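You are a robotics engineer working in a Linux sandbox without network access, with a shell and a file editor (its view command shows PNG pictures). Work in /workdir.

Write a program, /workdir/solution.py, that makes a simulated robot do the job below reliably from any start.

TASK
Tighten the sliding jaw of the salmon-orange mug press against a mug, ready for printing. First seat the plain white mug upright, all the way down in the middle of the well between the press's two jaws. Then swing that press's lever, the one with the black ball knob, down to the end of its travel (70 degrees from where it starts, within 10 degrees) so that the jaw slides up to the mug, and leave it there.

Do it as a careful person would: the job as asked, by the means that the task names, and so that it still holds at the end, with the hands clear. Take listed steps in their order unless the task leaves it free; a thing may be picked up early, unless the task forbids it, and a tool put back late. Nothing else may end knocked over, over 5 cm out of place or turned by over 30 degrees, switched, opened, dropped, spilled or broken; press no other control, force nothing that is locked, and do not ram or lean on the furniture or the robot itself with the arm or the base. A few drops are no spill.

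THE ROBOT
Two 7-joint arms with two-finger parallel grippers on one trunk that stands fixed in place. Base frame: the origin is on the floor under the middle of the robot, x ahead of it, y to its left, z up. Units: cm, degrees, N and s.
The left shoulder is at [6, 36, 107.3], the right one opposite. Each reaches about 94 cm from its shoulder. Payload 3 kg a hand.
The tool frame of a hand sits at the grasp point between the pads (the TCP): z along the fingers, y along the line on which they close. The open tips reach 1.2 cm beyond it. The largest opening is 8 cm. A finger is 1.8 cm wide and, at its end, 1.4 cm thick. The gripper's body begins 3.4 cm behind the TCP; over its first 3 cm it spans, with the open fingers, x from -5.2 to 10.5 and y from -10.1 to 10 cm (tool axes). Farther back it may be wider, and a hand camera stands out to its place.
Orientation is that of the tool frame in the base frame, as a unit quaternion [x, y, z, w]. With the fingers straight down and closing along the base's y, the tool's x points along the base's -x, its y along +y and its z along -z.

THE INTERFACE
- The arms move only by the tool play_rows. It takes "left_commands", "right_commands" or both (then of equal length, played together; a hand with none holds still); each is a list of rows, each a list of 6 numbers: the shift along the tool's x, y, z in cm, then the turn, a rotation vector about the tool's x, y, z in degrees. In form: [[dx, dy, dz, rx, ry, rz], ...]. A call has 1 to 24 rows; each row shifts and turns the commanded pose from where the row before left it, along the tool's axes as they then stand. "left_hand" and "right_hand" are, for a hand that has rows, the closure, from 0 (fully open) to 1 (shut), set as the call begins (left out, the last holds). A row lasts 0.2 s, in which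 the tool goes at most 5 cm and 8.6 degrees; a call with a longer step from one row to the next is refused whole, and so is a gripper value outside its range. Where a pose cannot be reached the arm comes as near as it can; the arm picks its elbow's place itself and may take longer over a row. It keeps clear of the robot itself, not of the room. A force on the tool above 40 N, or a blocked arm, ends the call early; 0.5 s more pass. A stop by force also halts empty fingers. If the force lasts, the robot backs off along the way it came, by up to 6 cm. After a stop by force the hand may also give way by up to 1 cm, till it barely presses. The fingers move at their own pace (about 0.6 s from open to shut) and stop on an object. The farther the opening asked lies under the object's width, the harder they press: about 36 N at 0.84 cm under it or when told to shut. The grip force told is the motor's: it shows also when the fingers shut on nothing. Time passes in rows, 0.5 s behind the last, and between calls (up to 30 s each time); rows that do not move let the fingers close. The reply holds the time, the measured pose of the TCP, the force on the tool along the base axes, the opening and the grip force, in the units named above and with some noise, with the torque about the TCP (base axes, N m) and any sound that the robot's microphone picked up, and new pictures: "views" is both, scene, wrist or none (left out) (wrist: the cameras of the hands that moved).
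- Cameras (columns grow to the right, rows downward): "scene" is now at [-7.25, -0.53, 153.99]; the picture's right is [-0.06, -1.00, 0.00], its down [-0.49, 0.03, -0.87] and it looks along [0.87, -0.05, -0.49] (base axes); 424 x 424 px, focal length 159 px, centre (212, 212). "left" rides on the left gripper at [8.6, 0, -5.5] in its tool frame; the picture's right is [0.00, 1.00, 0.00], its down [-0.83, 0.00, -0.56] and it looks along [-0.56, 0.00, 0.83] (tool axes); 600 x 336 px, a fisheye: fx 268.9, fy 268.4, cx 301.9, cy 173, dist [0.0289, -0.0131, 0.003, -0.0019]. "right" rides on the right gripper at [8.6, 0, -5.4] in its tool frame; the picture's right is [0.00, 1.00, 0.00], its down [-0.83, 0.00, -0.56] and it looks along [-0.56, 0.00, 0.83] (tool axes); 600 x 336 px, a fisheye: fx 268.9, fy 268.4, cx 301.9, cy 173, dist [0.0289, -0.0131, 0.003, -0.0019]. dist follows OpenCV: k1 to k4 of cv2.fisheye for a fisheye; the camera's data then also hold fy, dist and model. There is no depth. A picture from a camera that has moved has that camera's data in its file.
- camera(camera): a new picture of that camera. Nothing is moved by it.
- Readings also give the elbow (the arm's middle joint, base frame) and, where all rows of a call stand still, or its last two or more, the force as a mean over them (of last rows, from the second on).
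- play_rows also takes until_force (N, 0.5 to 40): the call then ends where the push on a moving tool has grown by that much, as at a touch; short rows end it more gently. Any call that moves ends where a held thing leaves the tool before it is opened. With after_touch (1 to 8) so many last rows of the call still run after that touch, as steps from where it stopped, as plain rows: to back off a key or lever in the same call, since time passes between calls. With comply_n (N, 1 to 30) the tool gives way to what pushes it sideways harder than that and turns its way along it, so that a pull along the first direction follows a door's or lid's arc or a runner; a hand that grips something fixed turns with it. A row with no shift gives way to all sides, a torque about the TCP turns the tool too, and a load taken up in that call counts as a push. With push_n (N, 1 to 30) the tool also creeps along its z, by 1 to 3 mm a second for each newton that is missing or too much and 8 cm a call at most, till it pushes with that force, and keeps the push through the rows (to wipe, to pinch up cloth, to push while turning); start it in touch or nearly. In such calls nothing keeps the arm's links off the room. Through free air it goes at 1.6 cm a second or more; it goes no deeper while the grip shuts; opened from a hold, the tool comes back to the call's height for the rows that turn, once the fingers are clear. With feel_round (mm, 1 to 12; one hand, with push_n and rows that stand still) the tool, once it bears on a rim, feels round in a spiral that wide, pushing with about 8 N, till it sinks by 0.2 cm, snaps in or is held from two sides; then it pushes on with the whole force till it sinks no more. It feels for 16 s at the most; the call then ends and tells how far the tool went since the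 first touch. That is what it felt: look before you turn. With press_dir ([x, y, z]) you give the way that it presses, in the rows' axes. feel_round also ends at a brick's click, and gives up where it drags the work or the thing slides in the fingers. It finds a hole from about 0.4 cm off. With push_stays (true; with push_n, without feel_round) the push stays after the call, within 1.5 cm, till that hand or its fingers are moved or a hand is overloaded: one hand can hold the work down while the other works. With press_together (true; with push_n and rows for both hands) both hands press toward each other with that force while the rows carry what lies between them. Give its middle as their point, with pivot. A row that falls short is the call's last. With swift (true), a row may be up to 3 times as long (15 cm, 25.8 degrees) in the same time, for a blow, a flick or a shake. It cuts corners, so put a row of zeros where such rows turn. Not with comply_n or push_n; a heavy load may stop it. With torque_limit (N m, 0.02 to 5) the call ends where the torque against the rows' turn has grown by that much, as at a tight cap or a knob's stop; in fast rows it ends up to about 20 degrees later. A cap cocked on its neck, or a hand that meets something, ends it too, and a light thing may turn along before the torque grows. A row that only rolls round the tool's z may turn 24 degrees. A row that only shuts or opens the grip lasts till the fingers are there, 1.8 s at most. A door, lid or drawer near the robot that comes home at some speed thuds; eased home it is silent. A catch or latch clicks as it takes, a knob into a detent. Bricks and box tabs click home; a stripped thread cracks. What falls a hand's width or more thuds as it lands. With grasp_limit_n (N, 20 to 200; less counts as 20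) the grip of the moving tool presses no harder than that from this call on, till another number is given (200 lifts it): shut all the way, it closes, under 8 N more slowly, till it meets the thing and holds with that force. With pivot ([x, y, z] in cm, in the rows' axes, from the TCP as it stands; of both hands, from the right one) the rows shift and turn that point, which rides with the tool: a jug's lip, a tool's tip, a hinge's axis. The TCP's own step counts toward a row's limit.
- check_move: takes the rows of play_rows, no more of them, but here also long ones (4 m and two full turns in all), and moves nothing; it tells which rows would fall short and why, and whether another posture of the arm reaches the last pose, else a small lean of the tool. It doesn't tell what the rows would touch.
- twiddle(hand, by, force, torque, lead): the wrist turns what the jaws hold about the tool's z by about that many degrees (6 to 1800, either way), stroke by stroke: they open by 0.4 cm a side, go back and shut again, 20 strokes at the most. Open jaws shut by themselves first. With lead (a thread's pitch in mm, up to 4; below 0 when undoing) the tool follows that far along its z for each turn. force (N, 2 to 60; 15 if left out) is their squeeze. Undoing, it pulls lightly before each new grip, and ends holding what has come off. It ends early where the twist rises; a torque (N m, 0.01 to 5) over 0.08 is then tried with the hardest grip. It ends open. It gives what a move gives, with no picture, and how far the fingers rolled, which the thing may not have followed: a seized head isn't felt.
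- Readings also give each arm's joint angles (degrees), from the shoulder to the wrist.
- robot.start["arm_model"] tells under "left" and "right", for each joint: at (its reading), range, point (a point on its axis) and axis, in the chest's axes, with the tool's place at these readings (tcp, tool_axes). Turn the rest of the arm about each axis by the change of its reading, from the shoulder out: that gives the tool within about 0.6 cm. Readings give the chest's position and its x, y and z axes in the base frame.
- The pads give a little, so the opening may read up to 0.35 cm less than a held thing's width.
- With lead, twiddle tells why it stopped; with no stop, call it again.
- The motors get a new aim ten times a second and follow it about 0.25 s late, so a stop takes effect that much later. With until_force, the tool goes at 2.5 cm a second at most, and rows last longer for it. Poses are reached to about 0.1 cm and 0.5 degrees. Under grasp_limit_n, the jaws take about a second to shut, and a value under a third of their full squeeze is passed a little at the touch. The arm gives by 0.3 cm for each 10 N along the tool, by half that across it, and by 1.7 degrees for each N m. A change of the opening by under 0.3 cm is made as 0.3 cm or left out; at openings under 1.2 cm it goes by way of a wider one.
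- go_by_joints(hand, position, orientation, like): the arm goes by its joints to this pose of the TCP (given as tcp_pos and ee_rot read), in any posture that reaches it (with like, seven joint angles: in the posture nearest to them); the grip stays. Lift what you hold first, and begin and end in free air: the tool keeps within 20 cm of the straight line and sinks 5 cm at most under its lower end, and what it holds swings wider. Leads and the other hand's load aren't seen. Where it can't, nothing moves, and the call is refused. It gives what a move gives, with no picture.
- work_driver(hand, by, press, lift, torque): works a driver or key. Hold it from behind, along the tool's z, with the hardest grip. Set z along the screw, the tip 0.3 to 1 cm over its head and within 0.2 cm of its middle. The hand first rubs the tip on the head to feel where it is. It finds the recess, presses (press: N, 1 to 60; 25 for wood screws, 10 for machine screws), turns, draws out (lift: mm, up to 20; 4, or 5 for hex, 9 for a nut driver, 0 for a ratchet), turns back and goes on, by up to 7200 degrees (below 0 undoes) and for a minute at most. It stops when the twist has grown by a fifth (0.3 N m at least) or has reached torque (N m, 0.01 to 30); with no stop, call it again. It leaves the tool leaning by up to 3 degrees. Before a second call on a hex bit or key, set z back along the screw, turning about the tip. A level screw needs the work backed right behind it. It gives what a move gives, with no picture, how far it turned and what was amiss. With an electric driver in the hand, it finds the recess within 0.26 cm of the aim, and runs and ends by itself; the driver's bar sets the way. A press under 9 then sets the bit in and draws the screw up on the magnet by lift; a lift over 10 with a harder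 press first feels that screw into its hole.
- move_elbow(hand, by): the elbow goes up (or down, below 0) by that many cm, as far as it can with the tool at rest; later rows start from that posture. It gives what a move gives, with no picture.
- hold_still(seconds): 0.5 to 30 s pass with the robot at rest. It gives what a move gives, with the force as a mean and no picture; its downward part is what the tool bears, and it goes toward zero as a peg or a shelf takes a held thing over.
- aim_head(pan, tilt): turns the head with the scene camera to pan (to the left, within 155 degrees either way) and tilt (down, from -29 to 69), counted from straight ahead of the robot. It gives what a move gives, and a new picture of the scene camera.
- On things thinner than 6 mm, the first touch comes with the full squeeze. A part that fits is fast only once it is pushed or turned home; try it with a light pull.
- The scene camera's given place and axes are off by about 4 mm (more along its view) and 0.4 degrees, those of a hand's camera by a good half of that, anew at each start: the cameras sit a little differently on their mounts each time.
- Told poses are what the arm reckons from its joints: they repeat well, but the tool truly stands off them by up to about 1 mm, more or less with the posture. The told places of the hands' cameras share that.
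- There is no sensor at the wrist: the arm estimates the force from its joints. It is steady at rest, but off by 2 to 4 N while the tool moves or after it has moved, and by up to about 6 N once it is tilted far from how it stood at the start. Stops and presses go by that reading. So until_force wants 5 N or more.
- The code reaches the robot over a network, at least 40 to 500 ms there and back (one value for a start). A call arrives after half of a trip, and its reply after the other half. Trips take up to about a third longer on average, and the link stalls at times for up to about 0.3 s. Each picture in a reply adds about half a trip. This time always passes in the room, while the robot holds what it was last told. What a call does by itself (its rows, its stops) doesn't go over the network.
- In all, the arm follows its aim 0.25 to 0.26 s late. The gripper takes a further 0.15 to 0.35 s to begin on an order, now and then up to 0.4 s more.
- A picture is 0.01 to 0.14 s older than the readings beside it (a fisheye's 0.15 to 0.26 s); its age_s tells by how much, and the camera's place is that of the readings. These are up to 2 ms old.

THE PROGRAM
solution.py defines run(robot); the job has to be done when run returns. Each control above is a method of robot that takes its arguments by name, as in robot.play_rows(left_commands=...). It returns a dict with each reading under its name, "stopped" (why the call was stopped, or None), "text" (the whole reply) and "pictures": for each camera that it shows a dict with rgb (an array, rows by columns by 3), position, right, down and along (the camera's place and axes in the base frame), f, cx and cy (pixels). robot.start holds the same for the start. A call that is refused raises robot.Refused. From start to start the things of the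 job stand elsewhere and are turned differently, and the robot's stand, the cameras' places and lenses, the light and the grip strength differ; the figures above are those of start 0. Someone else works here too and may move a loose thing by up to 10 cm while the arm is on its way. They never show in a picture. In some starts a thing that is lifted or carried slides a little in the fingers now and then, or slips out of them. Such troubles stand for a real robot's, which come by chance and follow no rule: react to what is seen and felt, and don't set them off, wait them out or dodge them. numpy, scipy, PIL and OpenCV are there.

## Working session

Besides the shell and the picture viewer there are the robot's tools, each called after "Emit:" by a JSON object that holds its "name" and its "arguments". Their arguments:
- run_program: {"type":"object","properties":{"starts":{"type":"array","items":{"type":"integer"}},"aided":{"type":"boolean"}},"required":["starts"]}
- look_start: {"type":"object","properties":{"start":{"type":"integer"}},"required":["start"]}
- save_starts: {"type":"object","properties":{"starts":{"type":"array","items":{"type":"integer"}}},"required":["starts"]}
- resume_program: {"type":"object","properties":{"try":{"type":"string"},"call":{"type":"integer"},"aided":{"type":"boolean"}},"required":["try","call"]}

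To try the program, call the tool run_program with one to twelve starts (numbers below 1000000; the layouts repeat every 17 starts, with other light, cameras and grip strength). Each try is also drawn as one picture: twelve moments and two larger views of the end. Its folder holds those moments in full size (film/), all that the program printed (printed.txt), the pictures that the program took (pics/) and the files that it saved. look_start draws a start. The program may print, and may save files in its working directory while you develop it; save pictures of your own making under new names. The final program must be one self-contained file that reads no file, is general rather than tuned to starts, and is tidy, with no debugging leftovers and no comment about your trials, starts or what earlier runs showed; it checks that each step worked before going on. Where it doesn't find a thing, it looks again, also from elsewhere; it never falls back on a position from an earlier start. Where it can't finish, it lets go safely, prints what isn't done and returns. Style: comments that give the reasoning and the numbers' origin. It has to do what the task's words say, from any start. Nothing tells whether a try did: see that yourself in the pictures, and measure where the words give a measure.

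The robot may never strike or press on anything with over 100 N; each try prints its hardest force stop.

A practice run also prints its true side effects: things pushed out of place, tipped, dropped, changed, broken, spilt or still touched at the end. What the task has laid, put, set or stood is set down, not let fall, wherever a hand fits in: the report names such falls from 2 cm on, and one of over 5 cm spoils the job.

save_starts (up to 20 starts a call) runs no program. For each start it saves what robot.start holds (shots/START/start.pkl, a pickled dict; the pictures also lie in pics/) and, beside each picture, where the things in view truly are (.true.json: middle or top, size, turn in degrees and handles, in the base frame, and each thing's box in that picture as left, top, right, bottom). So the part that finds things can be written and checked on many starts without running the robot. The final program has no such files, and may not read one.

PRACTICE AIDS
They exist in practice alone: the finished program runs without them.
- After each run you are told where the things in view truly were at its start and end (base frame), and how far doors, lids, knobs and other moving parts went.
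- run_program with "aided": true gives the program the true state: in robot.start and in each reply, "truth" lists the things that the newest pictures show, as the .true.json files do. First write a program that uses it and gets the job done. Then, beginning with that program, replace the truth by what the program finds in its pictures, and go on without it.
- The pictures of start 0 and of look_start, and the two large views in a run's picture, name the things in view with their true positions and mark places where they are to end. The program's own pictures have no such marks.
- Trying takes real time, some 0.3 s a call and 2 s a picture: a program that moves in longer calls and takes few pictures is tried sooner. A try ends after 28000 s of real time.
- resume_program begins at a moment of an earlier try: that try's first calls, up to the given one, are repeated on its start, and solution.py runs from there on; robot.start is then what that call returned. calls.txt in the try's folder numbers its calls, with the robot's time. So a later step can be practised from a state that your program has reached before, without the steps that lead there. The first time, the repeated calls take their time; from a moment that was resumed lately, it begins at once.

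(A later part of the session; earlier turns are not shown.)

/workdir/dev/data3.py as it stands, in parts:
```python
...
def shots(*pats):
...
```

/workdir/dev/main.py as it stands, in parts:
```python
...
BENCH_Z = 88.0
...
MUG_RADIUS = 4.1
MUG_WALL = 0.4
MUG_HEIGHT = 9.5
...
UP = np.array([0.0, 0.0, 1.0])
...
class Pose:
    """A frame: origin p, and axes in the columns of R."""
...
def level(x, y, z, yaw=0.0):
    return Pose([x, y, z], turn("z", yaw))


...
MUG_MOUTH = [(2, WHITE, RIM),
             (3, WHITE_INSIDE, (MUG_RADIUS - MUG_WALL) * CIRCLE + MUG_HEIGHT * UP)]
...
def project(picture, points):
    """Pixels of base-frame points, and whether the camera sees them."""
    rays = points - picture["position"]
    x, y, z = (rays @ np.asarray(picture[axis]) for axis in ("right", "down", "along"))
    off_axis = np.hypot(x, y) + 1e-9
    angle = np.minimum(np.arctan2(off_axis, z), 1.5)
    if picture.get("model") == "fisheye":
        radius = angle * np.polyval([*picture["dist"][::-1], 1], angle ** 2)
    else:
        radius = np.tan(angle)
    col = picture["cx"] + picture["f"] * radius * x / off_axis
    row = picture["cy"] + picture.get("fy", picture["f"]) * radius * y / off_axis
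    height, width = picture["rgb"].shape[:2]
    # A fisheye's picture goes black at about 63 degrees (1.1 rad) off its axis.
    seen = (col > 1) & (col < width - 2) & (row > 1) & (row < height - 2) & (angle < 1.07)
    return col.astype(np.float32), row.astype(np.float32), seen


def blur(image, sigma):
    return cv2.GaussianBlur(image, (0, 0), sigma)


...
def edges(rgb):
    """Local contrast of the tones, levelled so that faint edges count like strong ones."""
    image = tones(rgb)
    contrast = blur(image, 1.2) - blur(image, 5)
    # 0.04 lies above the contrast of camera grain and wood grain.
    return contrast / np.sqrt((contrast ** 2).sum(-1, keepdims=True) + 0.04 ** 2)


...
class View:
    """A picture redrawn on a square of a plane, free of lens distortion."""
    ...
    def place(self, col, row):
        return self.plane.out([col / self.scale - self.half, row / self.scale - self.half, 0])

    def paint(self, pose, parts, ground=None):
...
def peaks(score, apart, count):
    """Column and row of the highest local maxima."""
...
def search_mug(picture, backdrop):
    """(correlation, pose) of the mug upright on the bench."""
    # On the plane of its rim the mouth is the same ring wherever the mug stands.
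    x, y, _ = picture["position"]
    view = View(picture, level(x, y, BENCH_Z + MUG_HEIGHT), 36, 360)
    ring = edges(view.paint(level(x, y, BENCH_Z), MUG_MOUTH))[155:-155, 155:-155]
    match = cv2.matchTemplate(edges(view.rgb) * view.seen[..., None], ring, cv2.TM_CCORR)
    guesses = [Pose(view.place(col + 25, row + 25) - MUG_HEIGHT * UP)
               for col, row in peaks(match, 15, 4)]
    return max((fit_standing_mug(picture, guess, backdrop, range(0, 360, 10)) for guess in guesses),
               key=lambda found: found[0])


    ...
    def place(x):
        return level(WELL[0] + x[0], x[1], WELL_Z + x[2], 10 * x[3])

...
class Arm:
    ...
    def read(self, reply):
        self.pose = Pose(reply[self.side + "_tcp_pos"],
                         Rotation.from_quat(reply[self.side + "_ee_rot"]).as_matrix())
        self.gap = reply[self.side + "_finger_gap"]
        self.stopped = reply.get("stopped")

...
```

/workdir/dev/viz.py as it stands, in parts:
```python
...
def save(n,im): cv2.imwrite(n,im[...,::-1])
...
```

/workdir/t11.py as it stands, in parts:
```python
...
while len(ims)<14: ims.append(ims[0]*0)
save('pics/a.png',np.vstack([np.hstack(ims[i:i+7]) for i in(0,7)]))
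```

Emit:
{"name": "run_program", "arguments": {"starts": [34,37,38,42,46,48,49,50]}}

```text
start 34: the program ran to its end; ended at 131 s after 65 calls; force stops 0; side effects: none; picture: runs/014_start34/film.png
truly, at the start (base frame, cm): blank mug middle [80.0, -38.4, 92.7], turned -19.0 degrees; mug press well top [78.0, -6.0, 94.0], turned -90.0 degrees; mug press clamp lever middle [78.0, -17.0, 106.2], turned to 0.0 degrees (shut 0.0, open 70.0)
truly, at the end (base frame, cm): blank mug middle [79.8, -5.6, 98.8], turned 6.0 degrees; mug press well top [78.0, -6.0, 94.0], turned -90.0 degrees; mug press clamp lever middle [69.5, -17.0, 101.2], turned to 61.2 degrees (shut 0.0, open 70.0); mug press jaw middle [78.0, -10.9, 98.3], slid to 1.79 (shut -0.1, open 2.3); mug press start button middle [69.1, -15.0, 91.0], slid to -0.0 (shut 0.0, open 0.4); mug press power switch middle [68.0, 2.0, 90.5], turned to -25.0 degrees (shut -25.0, open 25.0)
truly, parts that move: mug press clamp lever turns from 0 (shut) to 70 (open) degrees: 0 at the start, 0 to 61.5 on the way, 61.2 at the end; mug press jaw slides from -1 (shut) to 23 (open) mm: 0 at the start, 0 to 18 on the way, 17.9 at the end; mug press start button slides from 0 (shut) to 4 (open) mm: -0 at the start, -0 to -0 on the way, -0 at the end; mug press power switch turns from -25 (shut) to 25 (open) degrees: -25 at the start, -25 to -25 on the way, -25 at the end; foil press lever turns from 0 (shut) to 80 (open) degrees: -0 at the start, -0 to -0 on the way, -0 at the end; foil press ram slides from -1 (shut) to 51 (open) mm: -0 at the start, -0 to -0 on the way, -0 at the end; foil press power switch turns from -25 (shut) to 25 (open) degrees: -25 at the start, -25 to -25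 on the way, -25 at the end; foil press table slides from 0 (shut) to 100 (open) mm: 0 at the start, 0 to 0 on the way, 0 at the end
  press [77.97 -5.87] -90.3 cam [ 0.04 -0.11  0.08] right
  4 search_mug c0.15 45.07 -4.73 h-131
  5 search_mug c0.67 31.86 0.32 h69
  6 search_mug c0.15 45.07 -4.73 h-131
  7 search_mug c0.20 45.30 -3.93 h-95
  8 search_mug c0.61 31.68 0.27 h71
  10 held_mug c0.65 s-0.03 w-0.0 gap0.55
  11 held_mug c0.62 s-0.11 w-1.8 gap0.46
  12 seated_mug c0.21 [ 0.22 -0.07 93.92] h97
  13 lever c0.58 60.3
  14 seated_mug c0.25 [-0.15  0.04 94.02] h95
Done: the mug is seated and clamped, the lever down by 60 degrees.

start 37: the program ran to its end; ended at 158 s after 71 calls; force stops 0; side effects: none; picture: runs/014_start37/film.png
truly, at the start (base frame, cm): blank mug middle [79.4, -20.3, 92.7], turned -152.0 degrees; mug press well top [78.0, -1.0, 94.0], turned -90.0 degrees; mug press clamp lever middle [78.0, -12.0, 106.2], turned to 0.0 degrees (shut 0.0, open 70.0); foil press lever middle [88.7, -47.0, 128.9], turned to -0.0 degrees (shut 0.0, open 80.0); foil press ram middle [83.0, -47.0, 102.9], slid to -0.0 (shut -0.1, open 5.1); mug press power switch middle [68.0, 7.0, 90.5], turned to -25.0 degrees (shut -25.0, open 25.0)
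truly, at the end (base frame, cm): blank mug middle [79.9, -0.9, 98.8], turned -5.0 degrees; mug press well top [78.0, -1.0, 94.0], turned -90.0 degrees; mug press clamp lever middle [69.6, -12.0, 101.2], turned to 61.1 degrees (shut 0.0, open 70.0); mug press jaw middle [78.0, -5.9, 98.3], slid to 1.79 (shut -0.1, open 2.3); mug press start button middle [69.1, -10.0, 91.0], slid to -0.0 (shut 0.0, open 0.4); mug press power switch middle [68.0, 7.0, 90.5], turned to -25.0 degrees (shut -25.0, open 25.0)
truly, parts that move: mug press clamp lever turns from 0 (shut) to 70 (open) degrees: 0 at the start, 0 to 61.5 on the way, 61.1 at the end; foil press lever turns from 0 (shut) to 80 (open) degrees: -0 at the start, -0 to -0 on the way, -0 at the end; foil press ram slides from -1 (shut) to 51 (open) mm: -0 at the start, -0 to -0 on the way, -0 at the end; mug press power switch turns from -25 (shut) to 25 (open) degrees: -25 at the start, -25 to -25 on the way, -25 at the end; mug press jaw slides from -1 (shut) to 23 (open) mm: 0 at the start, 0 to 18 on the way, 17.9 at the end; mug press start button slides from 0 (shut) to 4 (open) mm: -0 at the start, -0 to -0 on the way, -0 at the end; foil press power switch turns from -25 (shut) to 25 (open) degrees: -25 at the start, -25 to -25 on the way, -25 at the end; foil press table slides from 0 (shut) to 100 (open) mm: 0 at the start, 0 to 0 on the way, 0 at the end
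  press [78.07 -0.98] -89.9 cam [-0.17  0.2   0.21] right
  4 search_mug c0.65 18.45 2.95 h-61
  6 held_mug c0.57 s0.26 w-2.4 gap0.60
  7 search_mug c0.72 24.78 -9.04 h-81
  9 held_mug c0.56 s0.14 w0.6 gap0.48
  10 held_mug c0.62 s-0.09 w-0.2 gap0.48
  11 seated_mug c0.20 [ 0.35 -0.18 93.9 ] h89
  12 lever c0.62 61.5
  13 seated_mug c0.23 [-0.15 -0.06 94.05] h85
Done: the mug is seated and clamped, the lever down by 62 degrees.

start 38: the program ran to its end; ended at 167 s after 72 calls; force stops 0; side effects: none; picture: runs/014_start38/film.png
truly, at the start (base frame, cm): blank mug middle [77.2, -21.8, 92.7], turned -70.0 degrees; mug press well top [73.0, 4.0, 94.0], turned -90.0 degrees; mug press clamp lever middle [73.0, -7.0, 106.2], turned to 0.0 degrees (shut 0.0, open 70.0)
truly, at the end (base frame, cm): blank mug middle [74.9, 4.1, 98.8], turned -2.0 degrees; mug press well top [73.0, 4.0, 94.0], turned -90.0 degrees; mug press clamp lever middle [64.5, -7.0, 101.2], turned to 61.1 degrees (shut 0.0, open 70.0); mug press jaw middle [73.0, -0.9, 98.3], slid to 1.79 (shut -0.1, open 2.3); mug press start button middle [64.1, -5.0, 91.0], slid to -0.0 (shut 0.0, open 0.4); mug press power switch middle [63.0, 12.0, 90.5], turned to -25.0 degrees (shut -25.0, open 25.0)
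truly, parts that move: mug press clamp lever turns from 0 (shut) to 70 (open) degrees: 0 at the start, 0 to 61.4 on the way, 61.1 at the end; mug press jaw slides from -1 (shut) to 23 (open) mm: 0 at the start, 0 to 18 on the way, 17.9 at the end; mug press start button slides from 0 (shut) to 4 (open) mm: -0 at the start, -0 to -0 on the way, -0 at the end; mug press power switch turns from -25 (shut) to 25 (open) degrees: -25 at the start, -25 to -25 on the way, -25 at the end; foil press lever turns from 0 (shut) to 80 (open) degrees: -0 at the start, -0 to -0 on the way, -0 at the end; foil press ram slides from -1 (shut) to 51 (open) mm: -0 at the start, -0 to -0 on the way, -0 at the end; foil press power switch turns from -25 (shut) to 25 (open) degrees: -25 at the start, -25 to -25 on the way, -25 at the end; foil press table slides from 0 (shut) to 100 (open) mm: 0 at the start, 0 to 0 on the way, 0 at the end
  press [73.06  3.94] -90.3 cam [-0.29  0.24  0.08] right
  4 search_mug c0.72 24.14 3.72 h19
  6 held_mug c0.51 s-0.06 w-0.7 gap0.55
  7 search_mug c0.72 25.09 -9.78 h-1
  9 held_mug c0.65 s-0.03 w-0.7 gap0.57
  10 held_mug c0.62 s-0.22 w-1.6 gap0.57
  11 seated_mug c0.21 [ 0.36  0.24 93.87] h88
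  12 lever c0.61 60.5
  13 seated_mug c0.25 [-0.16  0.03 93.99] h88
Done: the mug is seated and clamped, the lever down by 61 degrees.

start 42: the program ran to its end; ended at 114 s after 52 calls; force stops 0; side effects: none; picture: runs/014_start42/film.png
truly, at the start (base frame, cm): blank mug middle [19.4, -71.7, 92.7], turned 103.0 degrees; mug press well top [43.8, -52.3, 94.0], turned -135.0 degrees; mug press clamp lever middle [36.1, -60.1, 106.2], turned to 0.0 degrees (shut 0.0, open 70.0); mug press jaw middle [39.1, -57.1, 98.3], slid to 0.0 (shut -0.1, open 2.3); mug press start button middle [31.2, -52.4, 91.0], slid to -0.0 (shut 0.0, open 0.4)
truly, at the end (base frame, cm): blank mug middle [42.8, -50.8, 98.8], turned 131.0 degrees; mug press well top [43.8, -52.3, 94.0], turned -135.0 degrees; mug press clamp lever middle [30.1, -54.1, 101.2], turned to 61.1 degrees (shut 0.0, open 70.0); mug press jaw middle [40.4, -55.8, 98.3], slid to 1.79 (shut -0.1, open 2.3); mug press start button middle [31.2, -52.4, 91.0], slid to -0.0 (shut 0.0, open 0.4); mug press power switch middle [42.4, -39.6, 90.5], turned to -25.0 degrees (shut -25.0, open 25.0); bandana middle [62.9, -29.0, 88.0], its own corners [[62.9, -10.6, 88.0], [44.5, -29.0, 88.0], [62.9, -47.4, 88.0], [81.3, -29.0, 88.0]], 100% lying open
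truly, parts that move: mug press clamp lever turns from 0 (shut) to 70 (open) degrees: 0 at the start, 0 to 61.6 on the way, 61.1 at the end; mug press jaw slides from -1 (shut) to 23 (open) mm: 0 at the start, 0 to 18 on the way, 17.9 at the end; mug press start button slides from 0 (shut) to 4 (open) mm: -0 at the start, -0 to -0 on the way, -0 at the end; mug press power switch turns from -25 (shut) to 25 (open) degrees: -25 at the start, -25 to -25 on the way, -25 at the end; foil press lever turns from 0 (shut) to 80 (open) degrees: -0 at the start, -0 to -0 on the way, -0 at the end; foil press ram slides from -1 (shut) to 51 (open) mm: -0 at the start, -0 to -0 on the way, -0 at the end; foil press power switch turns from -25 (shut) to 25 (open) degrees: -25 at the start, -25 to -25 on the way, -25 at the end; foil press table slides from 0 (shut) to 100 (open) mm: 0 at the start, 0 to 0 on the way, 0 at the end
  press [ 43.94 -52.16] -134.9 cam [-0.29  0.08 -0.24] right
  4 search_mug c0.67 31.99 -1.96 h-122
  6 held_mug c0.52 s0.12 w-0.2 gap0.48
  7 held_mug c0.62 s0.07 w-0.2 gap0.48
  8 seated_mug c0.24 [ 0.28  0.2  93.8 ] h-95
  9 lever c0.62 60.7
  10 seated_mug c0.30 [-0.17  0.16 93.87] h-93
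Done: the mug is seated and clamped, the lever down by 61 degrees.

start 46: the program ran to its end; ended at 171 s after 87 calls; force stops 0; side effects: none; picture: runs/014_start46/film.png
truly, at the start (base frame, cm): blank mug middle [73.4, -29.7, 92.7], turned 95.0 degrees; mug press well top [78.0, -6.0, 94.0], turned -90.0 degrees; mug press clamp lever middle [78.0, -17.0, 106.2], turned to 0.0 degrees (shut 0.0, open 70.0); foil press lever middle [88.7, -52.0, 128.9], turned to -0.0 degrees (shut 0.0, open 80.0); foil press ram middle [83.0, -52.0, 102.9], slid to -0.0 (shut -0.1, open 5.1); foil press power switch middle [67.5, -46.0, 90.3], turned to -25.0 degrees (shut -25.0, open 25.0)
truly, at the end (base frame, cm): blank mug middle [79.9, -5.8, 98.7], turned 0.0 degrees; mug press well top [78.0, -6.0, 94.0], turned -90.0 degrees; mug press clamp lever middle [69.5, -17.0, 101.1], turned to 61.3 degrees (shut 0.0, open 70.0); mug press jaw middle [78.0, -10.9, 98.3], slid to 1.79 (shut -0.1, open 2.3); mug press start button middle [69.1, -15.0, 91.0], slid to -0.0 (shut 0.0, open 0.4); mug press power switch middle [68.0, 2.0, 90.5], turned to -25.0 degrees (shut -25.0, open 25.0)
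truly, parts that move: mug press clamp lever turns from 0 (shut) to 70 (open) degrees: 0 at the start, 0 to 61.4 on the way, 61.3 at the end; foil press lever turns from 0 (shut) to 80 (open) degrees: -0 at the start, -0 to -0 on the way, -0 at the end; foil press ram slides from -1 (shut) to 51 (open) mm: -0 at the start, -0 to -0 on the way, -0 at the end; foil press power switch turns from -25 (shut) to 25 (open) degrees: -25 at the start, -25 to -25 on the way, -25 at the end; mug press jaw slides from -1 (shut) to 23 (open) mm: 0 at the start, 0 to 18 on the way, 17.9 at the end; mug press start button slides from 0 (shut) to 4 (open) mm: -0 at the start, -0 to -0 on the way, -0 at the end; mug press power switch turns from -25 (shut) to 25 (open) degrees: -25 at the start, -25 to -25 on the way, -25 at the end; foil press table slides from 0 (shut) to 100 (open) mm: 0 at the start, 0 to 0 on the way, 0 at the end
  press [78.07 -6.16] -90.3 cam [-0.32  0.02  0.31] right
  4 search_mug c0.67 25.64 -4.19 h-174
  6 held_mug c0.64 s1.20 w0.1 gap0.42
  7 search_mug c0.71 25.02 -10.08 h91
  9 held_mug c0.64 s1.54 w-0.3 gap0.42
  10 search_mug c0.70 25.26 -10.01 h91
  12 held_mug c0.60 s-0.02 w-0.1 gap0.49
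  13 held_mug c0.60 s0.98 w-1.0 gap0.42
  14 seated_mug c0.20 [ 0.38  0.02 93.87] h91
  15 lever c0.58 60.8
  16 seated_mug c0.25 [-0.17  0.05 94.01] h90
Done: the mug is seated and clamped, the lever down by 61 degrees.

start 48: the program ran to its end; ended at 149 s after 70 calls; force stops 0; side effects: none; picture: runs/014_start48/film.png
truly, at the start (base frame, cm): blank mug middle [74.6, 38.6, 92.7], turned 138.0 degrees; mug press well top [52.3, 58.0, 94.0], turned -45.0 degrees; mug press clamp lever middle [60.1, 50.2, 106.2], turned to 0.0 degrees (shut 0.0, open 70.0); mug press jaw middle [57.1, 53.3, 98.3], slid to 0.0 (shut -0.1, open 2.3); mug press power switch middle [39.6, 56.5, 90.5], turned to -25.0 degrees (shut -25.0, open 25.0); mug press start button middle [52.4, 45.3, 91.0], slid to -0.0 (shut 0.0, open 0.4)
truly, at the end (base frame, cm): blank mug middle [53.6, 59.4, 98.8], turned 43.0 degrees; mug press well top [52.3, 58.0, 94.0], turned -45.0 degrees; mug press clamp lever middle [54.1, 44.2, 101.2], turned to 61.1 degrees (shut 0.0, open 70.0); mug press jaw middle [55.8, 54.5, 98.3], slid to 1.79 (shut -0.1, open 2.3); mug press start button middle [52.4, 45.3, 91.0], slid to -0.0 (shut 0.0, open 0.4); mug press power switch middle [39.6, 56.5, 90.5], turned to -25.0 degrees (shut -25.0, open 25.0); bandana middle [29.0, 77.1, 88.0], its own corners [[10.6, 77.1, 88.0], [29.0, 58.7, 88.0], [47.4, 77.1, 88.0], [29.0, 95.5, 88.0]], 100% lying open
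truly, parts that move: mug press clamp lever turns from 0 (shut) to 70 (open) degrees: 0 at the start, 0 to 61.4 on the way, 61.1 at the end; mug press jaw slides from -1 (shut) to 23 (open) mm: 0 at the start, 0 to 18 on the way, 17.9 at the end; mug press power switch turns from -25 (shut) to 25 (open) degrees: -25 at the start, -25 to -25 on the way, -25 at the end; mug press start button slides from 0 (shut) to 4 (open) mm: -0 at the start, -0 to -0 on the way, -0 at the end; foil press lever turns from 0 (shut) to 80 (open) degrees: -0 at the start, -0 to -0 on the way, -0 at the end; foil press ram slides from -1 (shut) to 51 (open) mm: -0 at the start, -0 to -0 on the way, -0 at the end; foil press power switch turns from -25 (shut) to 25 (open) degrees: -25 at the start, -25 to -25 on the way, -25 at the end; foil press table slides from 0 (shut) to 100 (open) mm: 0 at the start, 0 to 0 on the way, 0 at the end
  press [52.25 57.91] -44.7 cam [-0.26 -0.12  0.16] left
  4 search_mug c0.67 31.40 2.08 h-176
  6 held_mug c0.46 s-0.06 w-0.5 gap0.59
  7 search_mug c0.71 25.09 -10.14 h-178
  9 held_mug c0.46 s-0.20 w-1.2 gap0.59
  10 held_mug c0.55 s-0.26 w-1.6 gap0.59
  11 seated_mug c0.22 [ 0.39 -0.08 93.85] h90
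  12 lever c0.58 61.0
  13 seated_mug c0.29 [-0.17  0.09 94.  ] h87
Done: the mug is seated and clamped, the lever down by 61 degrees.

start 49: the program ran to its end; ended at 114 s after 54 calls; force stops 0; side effects: none; picture: runs/014_start49/film.png
truly, at the start (base frame, cm): blank mug middle [76.2, -25.9, 92.7], turned 104.0 degrees; mug press well top [73.0, -1.0, 94.0], turned -90.0 degrees; mug press clamp lever middle [73.0, -12.0, 106.2], turned to 0.0 degrees (shut 0.0, open 70.0); foil press lever middle [83.7, -47.0, 128.9], turned to -0.0 degrees (shut 0.0, open 80.0)
truly, at the end (base frame, cm): blank mug middle [74.9, -1.1, 98.7], turned -10.0 degrees; mug press well top [73.0, -1.0, 94.0], turned -90.0 degrees; mug press clamp lever middle [64.5, -12.0, 101.0], turned to 61.9 degrees (shut 0.0, open 70.0); mug press jaw middle [73.0, -5.9, 98.3], slid to 1.81 (shut -0.1, open 2.3); mug press start button middle [64.1, -10.0, 91.0], slid to -0.0 (shut 0.0, open 0.4); mug press power switch middle [63.0, 7.0, 90.5], turned to -25.0 degrees (shut -25.0, open 25.0); bandana middle [70.0, 29.0, 88.0], its own corners [[57.0, 42.0, 88.0], [57.0, 16.0, 88.0], [83.0, 16.0, 88.0], [83.0, 42.0, 88.0]], 100% lying open
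truly, parts that move: mug press clamp lever turns from 0 (shut) to 70 (open) degrees: 0 at the start, 0 to 62.3 on the way, 61.9 at the end; foil press lever turns from 0 (shut) to 80 (open) degrees: -0 at the start, -0 to -0 on the way, -0 at the end; mug press jaw slides from -1 (shut) to 23 (open) mm: 0 at the start, 0 to 18.3 on the way, 18.1 at the end; mug press start button slides from 0 (shut) to 4 (open) mm: -0 at the start, -0 to -0 on the way, -0 at the end; mug press power switch turns from -25 (shut) to 25 (open) degrees: -25 at the start, -25 to -25 on the way, -25 at the end; foil press ram slides from -1 (shut) to 51 (open) mm: -0 at the start, -0 to -0 on the way, -0 at the end; foil press power switch turns from -25 (shut) to 25 (open) degrees: -25 at the start, -25 to -25 on the way, -25 at the end; foil press table slides from 0 (shut) to 100 (open) mm: 0 at the start, 0 to 0 on the way, 0 at the end
  press [72.86 -0.96] -89.8 cam [ 0.32  0.13 -0.36] right
  4 search_mug c0.70 26.73 3.71 h-165
  6 held_mug c0.62 s0.08 w0.1 gap0.60
  7 held_mug c0.62 s-0.07 w-0.7 gap0.60
  8 seated_mug c0.21 [ 0.29 -0.06 93.84] h83
  9 lever c0.59 61.9
  10 seated_mug c0.26 [-0.19  0.12 94.03] h80
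Done: the mug is seated and clamped, the lever down by 62 degrees.

start 50: the program ran to its end; ended at 144 s after 72 calls; force stops 0; side effects: none; picture: runs/014_start50/film.png
truly, at the start (base frame, cm): blank mug middle [35.0, -62.3, 92.7], turned -77.0 degrees; mug press well top [50.9, -52.3, 94.0], turned -135.0 degrees; mug press clamp lever middle [43.1, -60.1, 106.2], turned to 0.0 degrees (shut 0.0, open 70.0); mug press jaw middle [46.2, -57.1, 98.3], slid to 0.0 (shut -0.1, open 2.3); mug press start button middle [38.2, -52.4, 91.0], slid to -0.0 (shut 0.0, open 0.4); mug press power switch middle [49.5, -39.6, 90.5], turned to -25.0 degrees (shut -25.0, open 25.0)
truly, at the end (base frame, cm): blank mug middle [52.4, -53.5, 98.8], turned -44.0 degrees; mug press well top [50.9, -52.3, 94.0], turned -135.0 degrees; mug press clamp lever middle [37.2, -54.1, 101.2], turned to 61.2 degrees (shut 0.0, open 70.0); mug press jaw middle [47.5, -55.8, 98.3], slid to 1.79 (shut -0.1, open 2.3); mug press start button middle [38.2, -52.4, 91.0], slid to -0.0 (shut 0.0, open 0.4); mug press power switch middle [49.5, -39.6, 90.5], turned to -25.0 degrees (shut -25.0, open 25.0); bandana middle [70.0, -29.0, 88.0], its own corners [[70.0, -10.6, 88.0], [51.6, -29.0, 88.0], [70.0, -47.4, 88.0], [88.4, -29.0, 88.0]], 100% lying open
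truly, parts that move: mug press clamp lever turns from 0 (shut) to 70 (open) degrees: 0 at the start, 0 to 61.5 on the way, 61.2 at the end; mug press jaw slides from -1 (shut) to 23 (open) mm: 0 at the start, 0 to 18 on the way, 17.9 at the end; mug press start button slides from 0 (shut) to 4 (open) mm: -0 at the start, -0 to -0 on the way, -0 at the end; mug press power switch turns from -25 (shut) to 25 (open) degrees: -25 at the start, -25 to -25 on the way, -25 at the end; foil press lever turns from 0 (shut) to 80 (open) degrees: -0 at the start, -0 to -0 on the way, -0 at the end; foil press ram slides from -1 (shut) to 51 (open) mm: -0 at the start, -0 to -0 on the way, -0 at the end; foil press power switch turns from -25 (shut) to 25 (open) degrees: -25 at the start, -25 to -25 on the way, -25 at the end; foil press table slides from 0 (shut) to 100 (open) mm: 0 at the start, 0 to 0 on the way, 0 at the end
  press [ 51.1  -52.25] -135.2 cam [-0.1   0.22 -0.04] right
  4 search_mug c0.61 17.38 -5.55 h57
  5 search_mug c0.60 17.38 -5.61 h57
  7 held_mug c0.60 s2.58 w-0.3 gap0.56
  8 search_mug c0.66 25.00 -9.85 h87
  10 held_mug c0.62 s0.03 w0.0 gap0.59
  11 held_mug c0.60 s0.23 w-1.0 gap0.50
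  12 seated_mug c0.21 [ 0.36  0.02 93.96] h92
  13 lever c0.52 60.6
  14 seated_mug c0.31 [-0.06  0.06 94.11] h90
Done: the mug is seated and clamped, the lever down by 61 degrees.
```

```bash
cd /workdir; cat > t15.py <<'E'
from dev.main import *
import pickle
from dev.viz import save
L=pickle.load(open('runs/014_start34/log.pkl','rb')); L2=pickle.load(open('runs/014_start50/log.pkl','rb'))
ims=[]
for s in (L[3],L[6]):
    pic=s['pic']; x,y,_=pic['position']
    view = View(pic, level(x, y, BENCH_Z + MUG_HEIGHT), 36, 360)
    ring = edges(view.paint(level(x, y, BENCH_Z), MUG_MOUTH))[155:-155, 155:-155]
    match = cv2.matchTemplate(edges(view.rgb) * view.seen[..., None], ring, cv2.TM_CCORR)
    im=view.rgb.copy()
    for k,(c,r) in enumerate(peaks(match,15,10)): cv2.putText(im,str(k),(c+20,r+30),0,.5,(255,0,0),2)
    ims.append(im[:336])
save('pics/a.png',np.hstack(ims+[L2[6]['pic']['rgb']]))
E
python t15.py; grep -n "" runs/014_start50/calls.txt | sed -n 22,34p | cut -c1-220
```

```text
22:22 49.7 s play_rows
23:23 52.1 s play_rows
24:24 53.5 s play_rows
25:25 56.4 s play_rows
26:26 57.5 s hold_still
27:27 57.6 s camera
28:28 59.2 s play_rows
29:29 61.4 s play_rows
30:30 63.0 s play_rows
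31:31 64.3 s play_rows
32:32 67.1 s play_rows
33:33 68.2 s hold_still
34:34 68.3 s camera
```

View /workdir/pics/a.png

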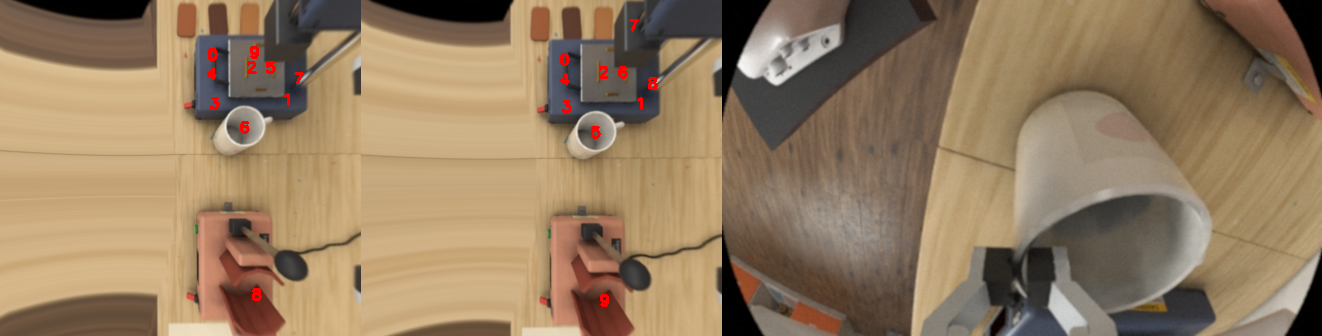

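```bash
cd /workdir; python - <<'E'
s=open('dev/main.py').read()
a=s.index("    # On the plane of its rim"); b=s.index("    return max((fit_standing_mug")
s=s[:a]+'''    # On the plane of its rim the mouth is the same ring wherever the mug stands. In blue
    # light it is brighter than all beside it: the wood, either press and its own inside.
    x, y, _ = picture["position"]
    view = View(picture, level(x, y, BENCH_Z + MUG_HEIGHT), 36, 360)
    blue = np.log(view.rgb[..., 2] + np.float32(12))
    ridges = np.tanh((blue - blur(blue, 2)) / 0.04) * view.seen
    distance = np.hypot(*np.mgrid[-25:26, -25:26]) / view.scale
    ring = np.float32(np.abs(distance - MUG_RADIUS + MUG_WALL / 2) < MUG_WALL / 2)
    guesses = [Pose(view.place(*at) - MUG_HEIGHT * UP)
               for at in peaks(cv2.filter2D(ridges, -1, ring / ring.sum()), 15, 3)]
'''+s[b:]
open('dev/main.py','w').write(s)
E
cat > t16.py <<'E'
from dev.data3 import *
import sys
def cands(pic):
    x, y, _ = pic["position"]
    view = View(pic, level(x, y, BENCH_Z + MUG_HEIGHT), 36, 360)
    blue = np.log(view.rgb[..., 2] + np.float32(12))
    ridges = np.tanh((blue - blur(blue, 2)) / 0.04) * view.seen
    distance = np.hypot(*np.mgrid[-25:26, -25:26]) / view.scale
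    ring = np.float32(np.abs(distance - MUG_RADIUS + MUG_WALL / 2) < MUG_WALL / 2)
    m=cv2.filter2D(ridges, -1, ring / ring.sum())
    return [(m[at[1],at[0]],view.place(*at)) for at in peaks(m,15,3)]
o=[]
for s in shots('runs/012_*','runs/010_*'):
    if s['tag'] in('over','left','v1','pre'):
        c=cands(s['pic']); o.append((c[0][0],c[1][0],np.hypot(*(c[0][1]-s['M'].p)[:2])))
o=np.array(o); print(len(o),o.min(0).round(2),o.max(0).round(2))
o=[]
for f in sorted(glob.glob('runs/01[34]_*/log.pkl')):
    for s in pickle.load(open(f,'rb')):
        if 'search_mug' in s['calls']: c=cands(s['pic']); o.append((c[0][0],c[1][0]))
o=np.array(o); print(len(o),o.min(0).round(2),o.max(0).round(2))
E
python t16.py; cat dev/main.py dev/hook.py > solution.py
```

```text
46 [0.95 0.4  0.03] [1.   0.82 0.38]
22 [0.96 0.39] [1.   0.68]
```

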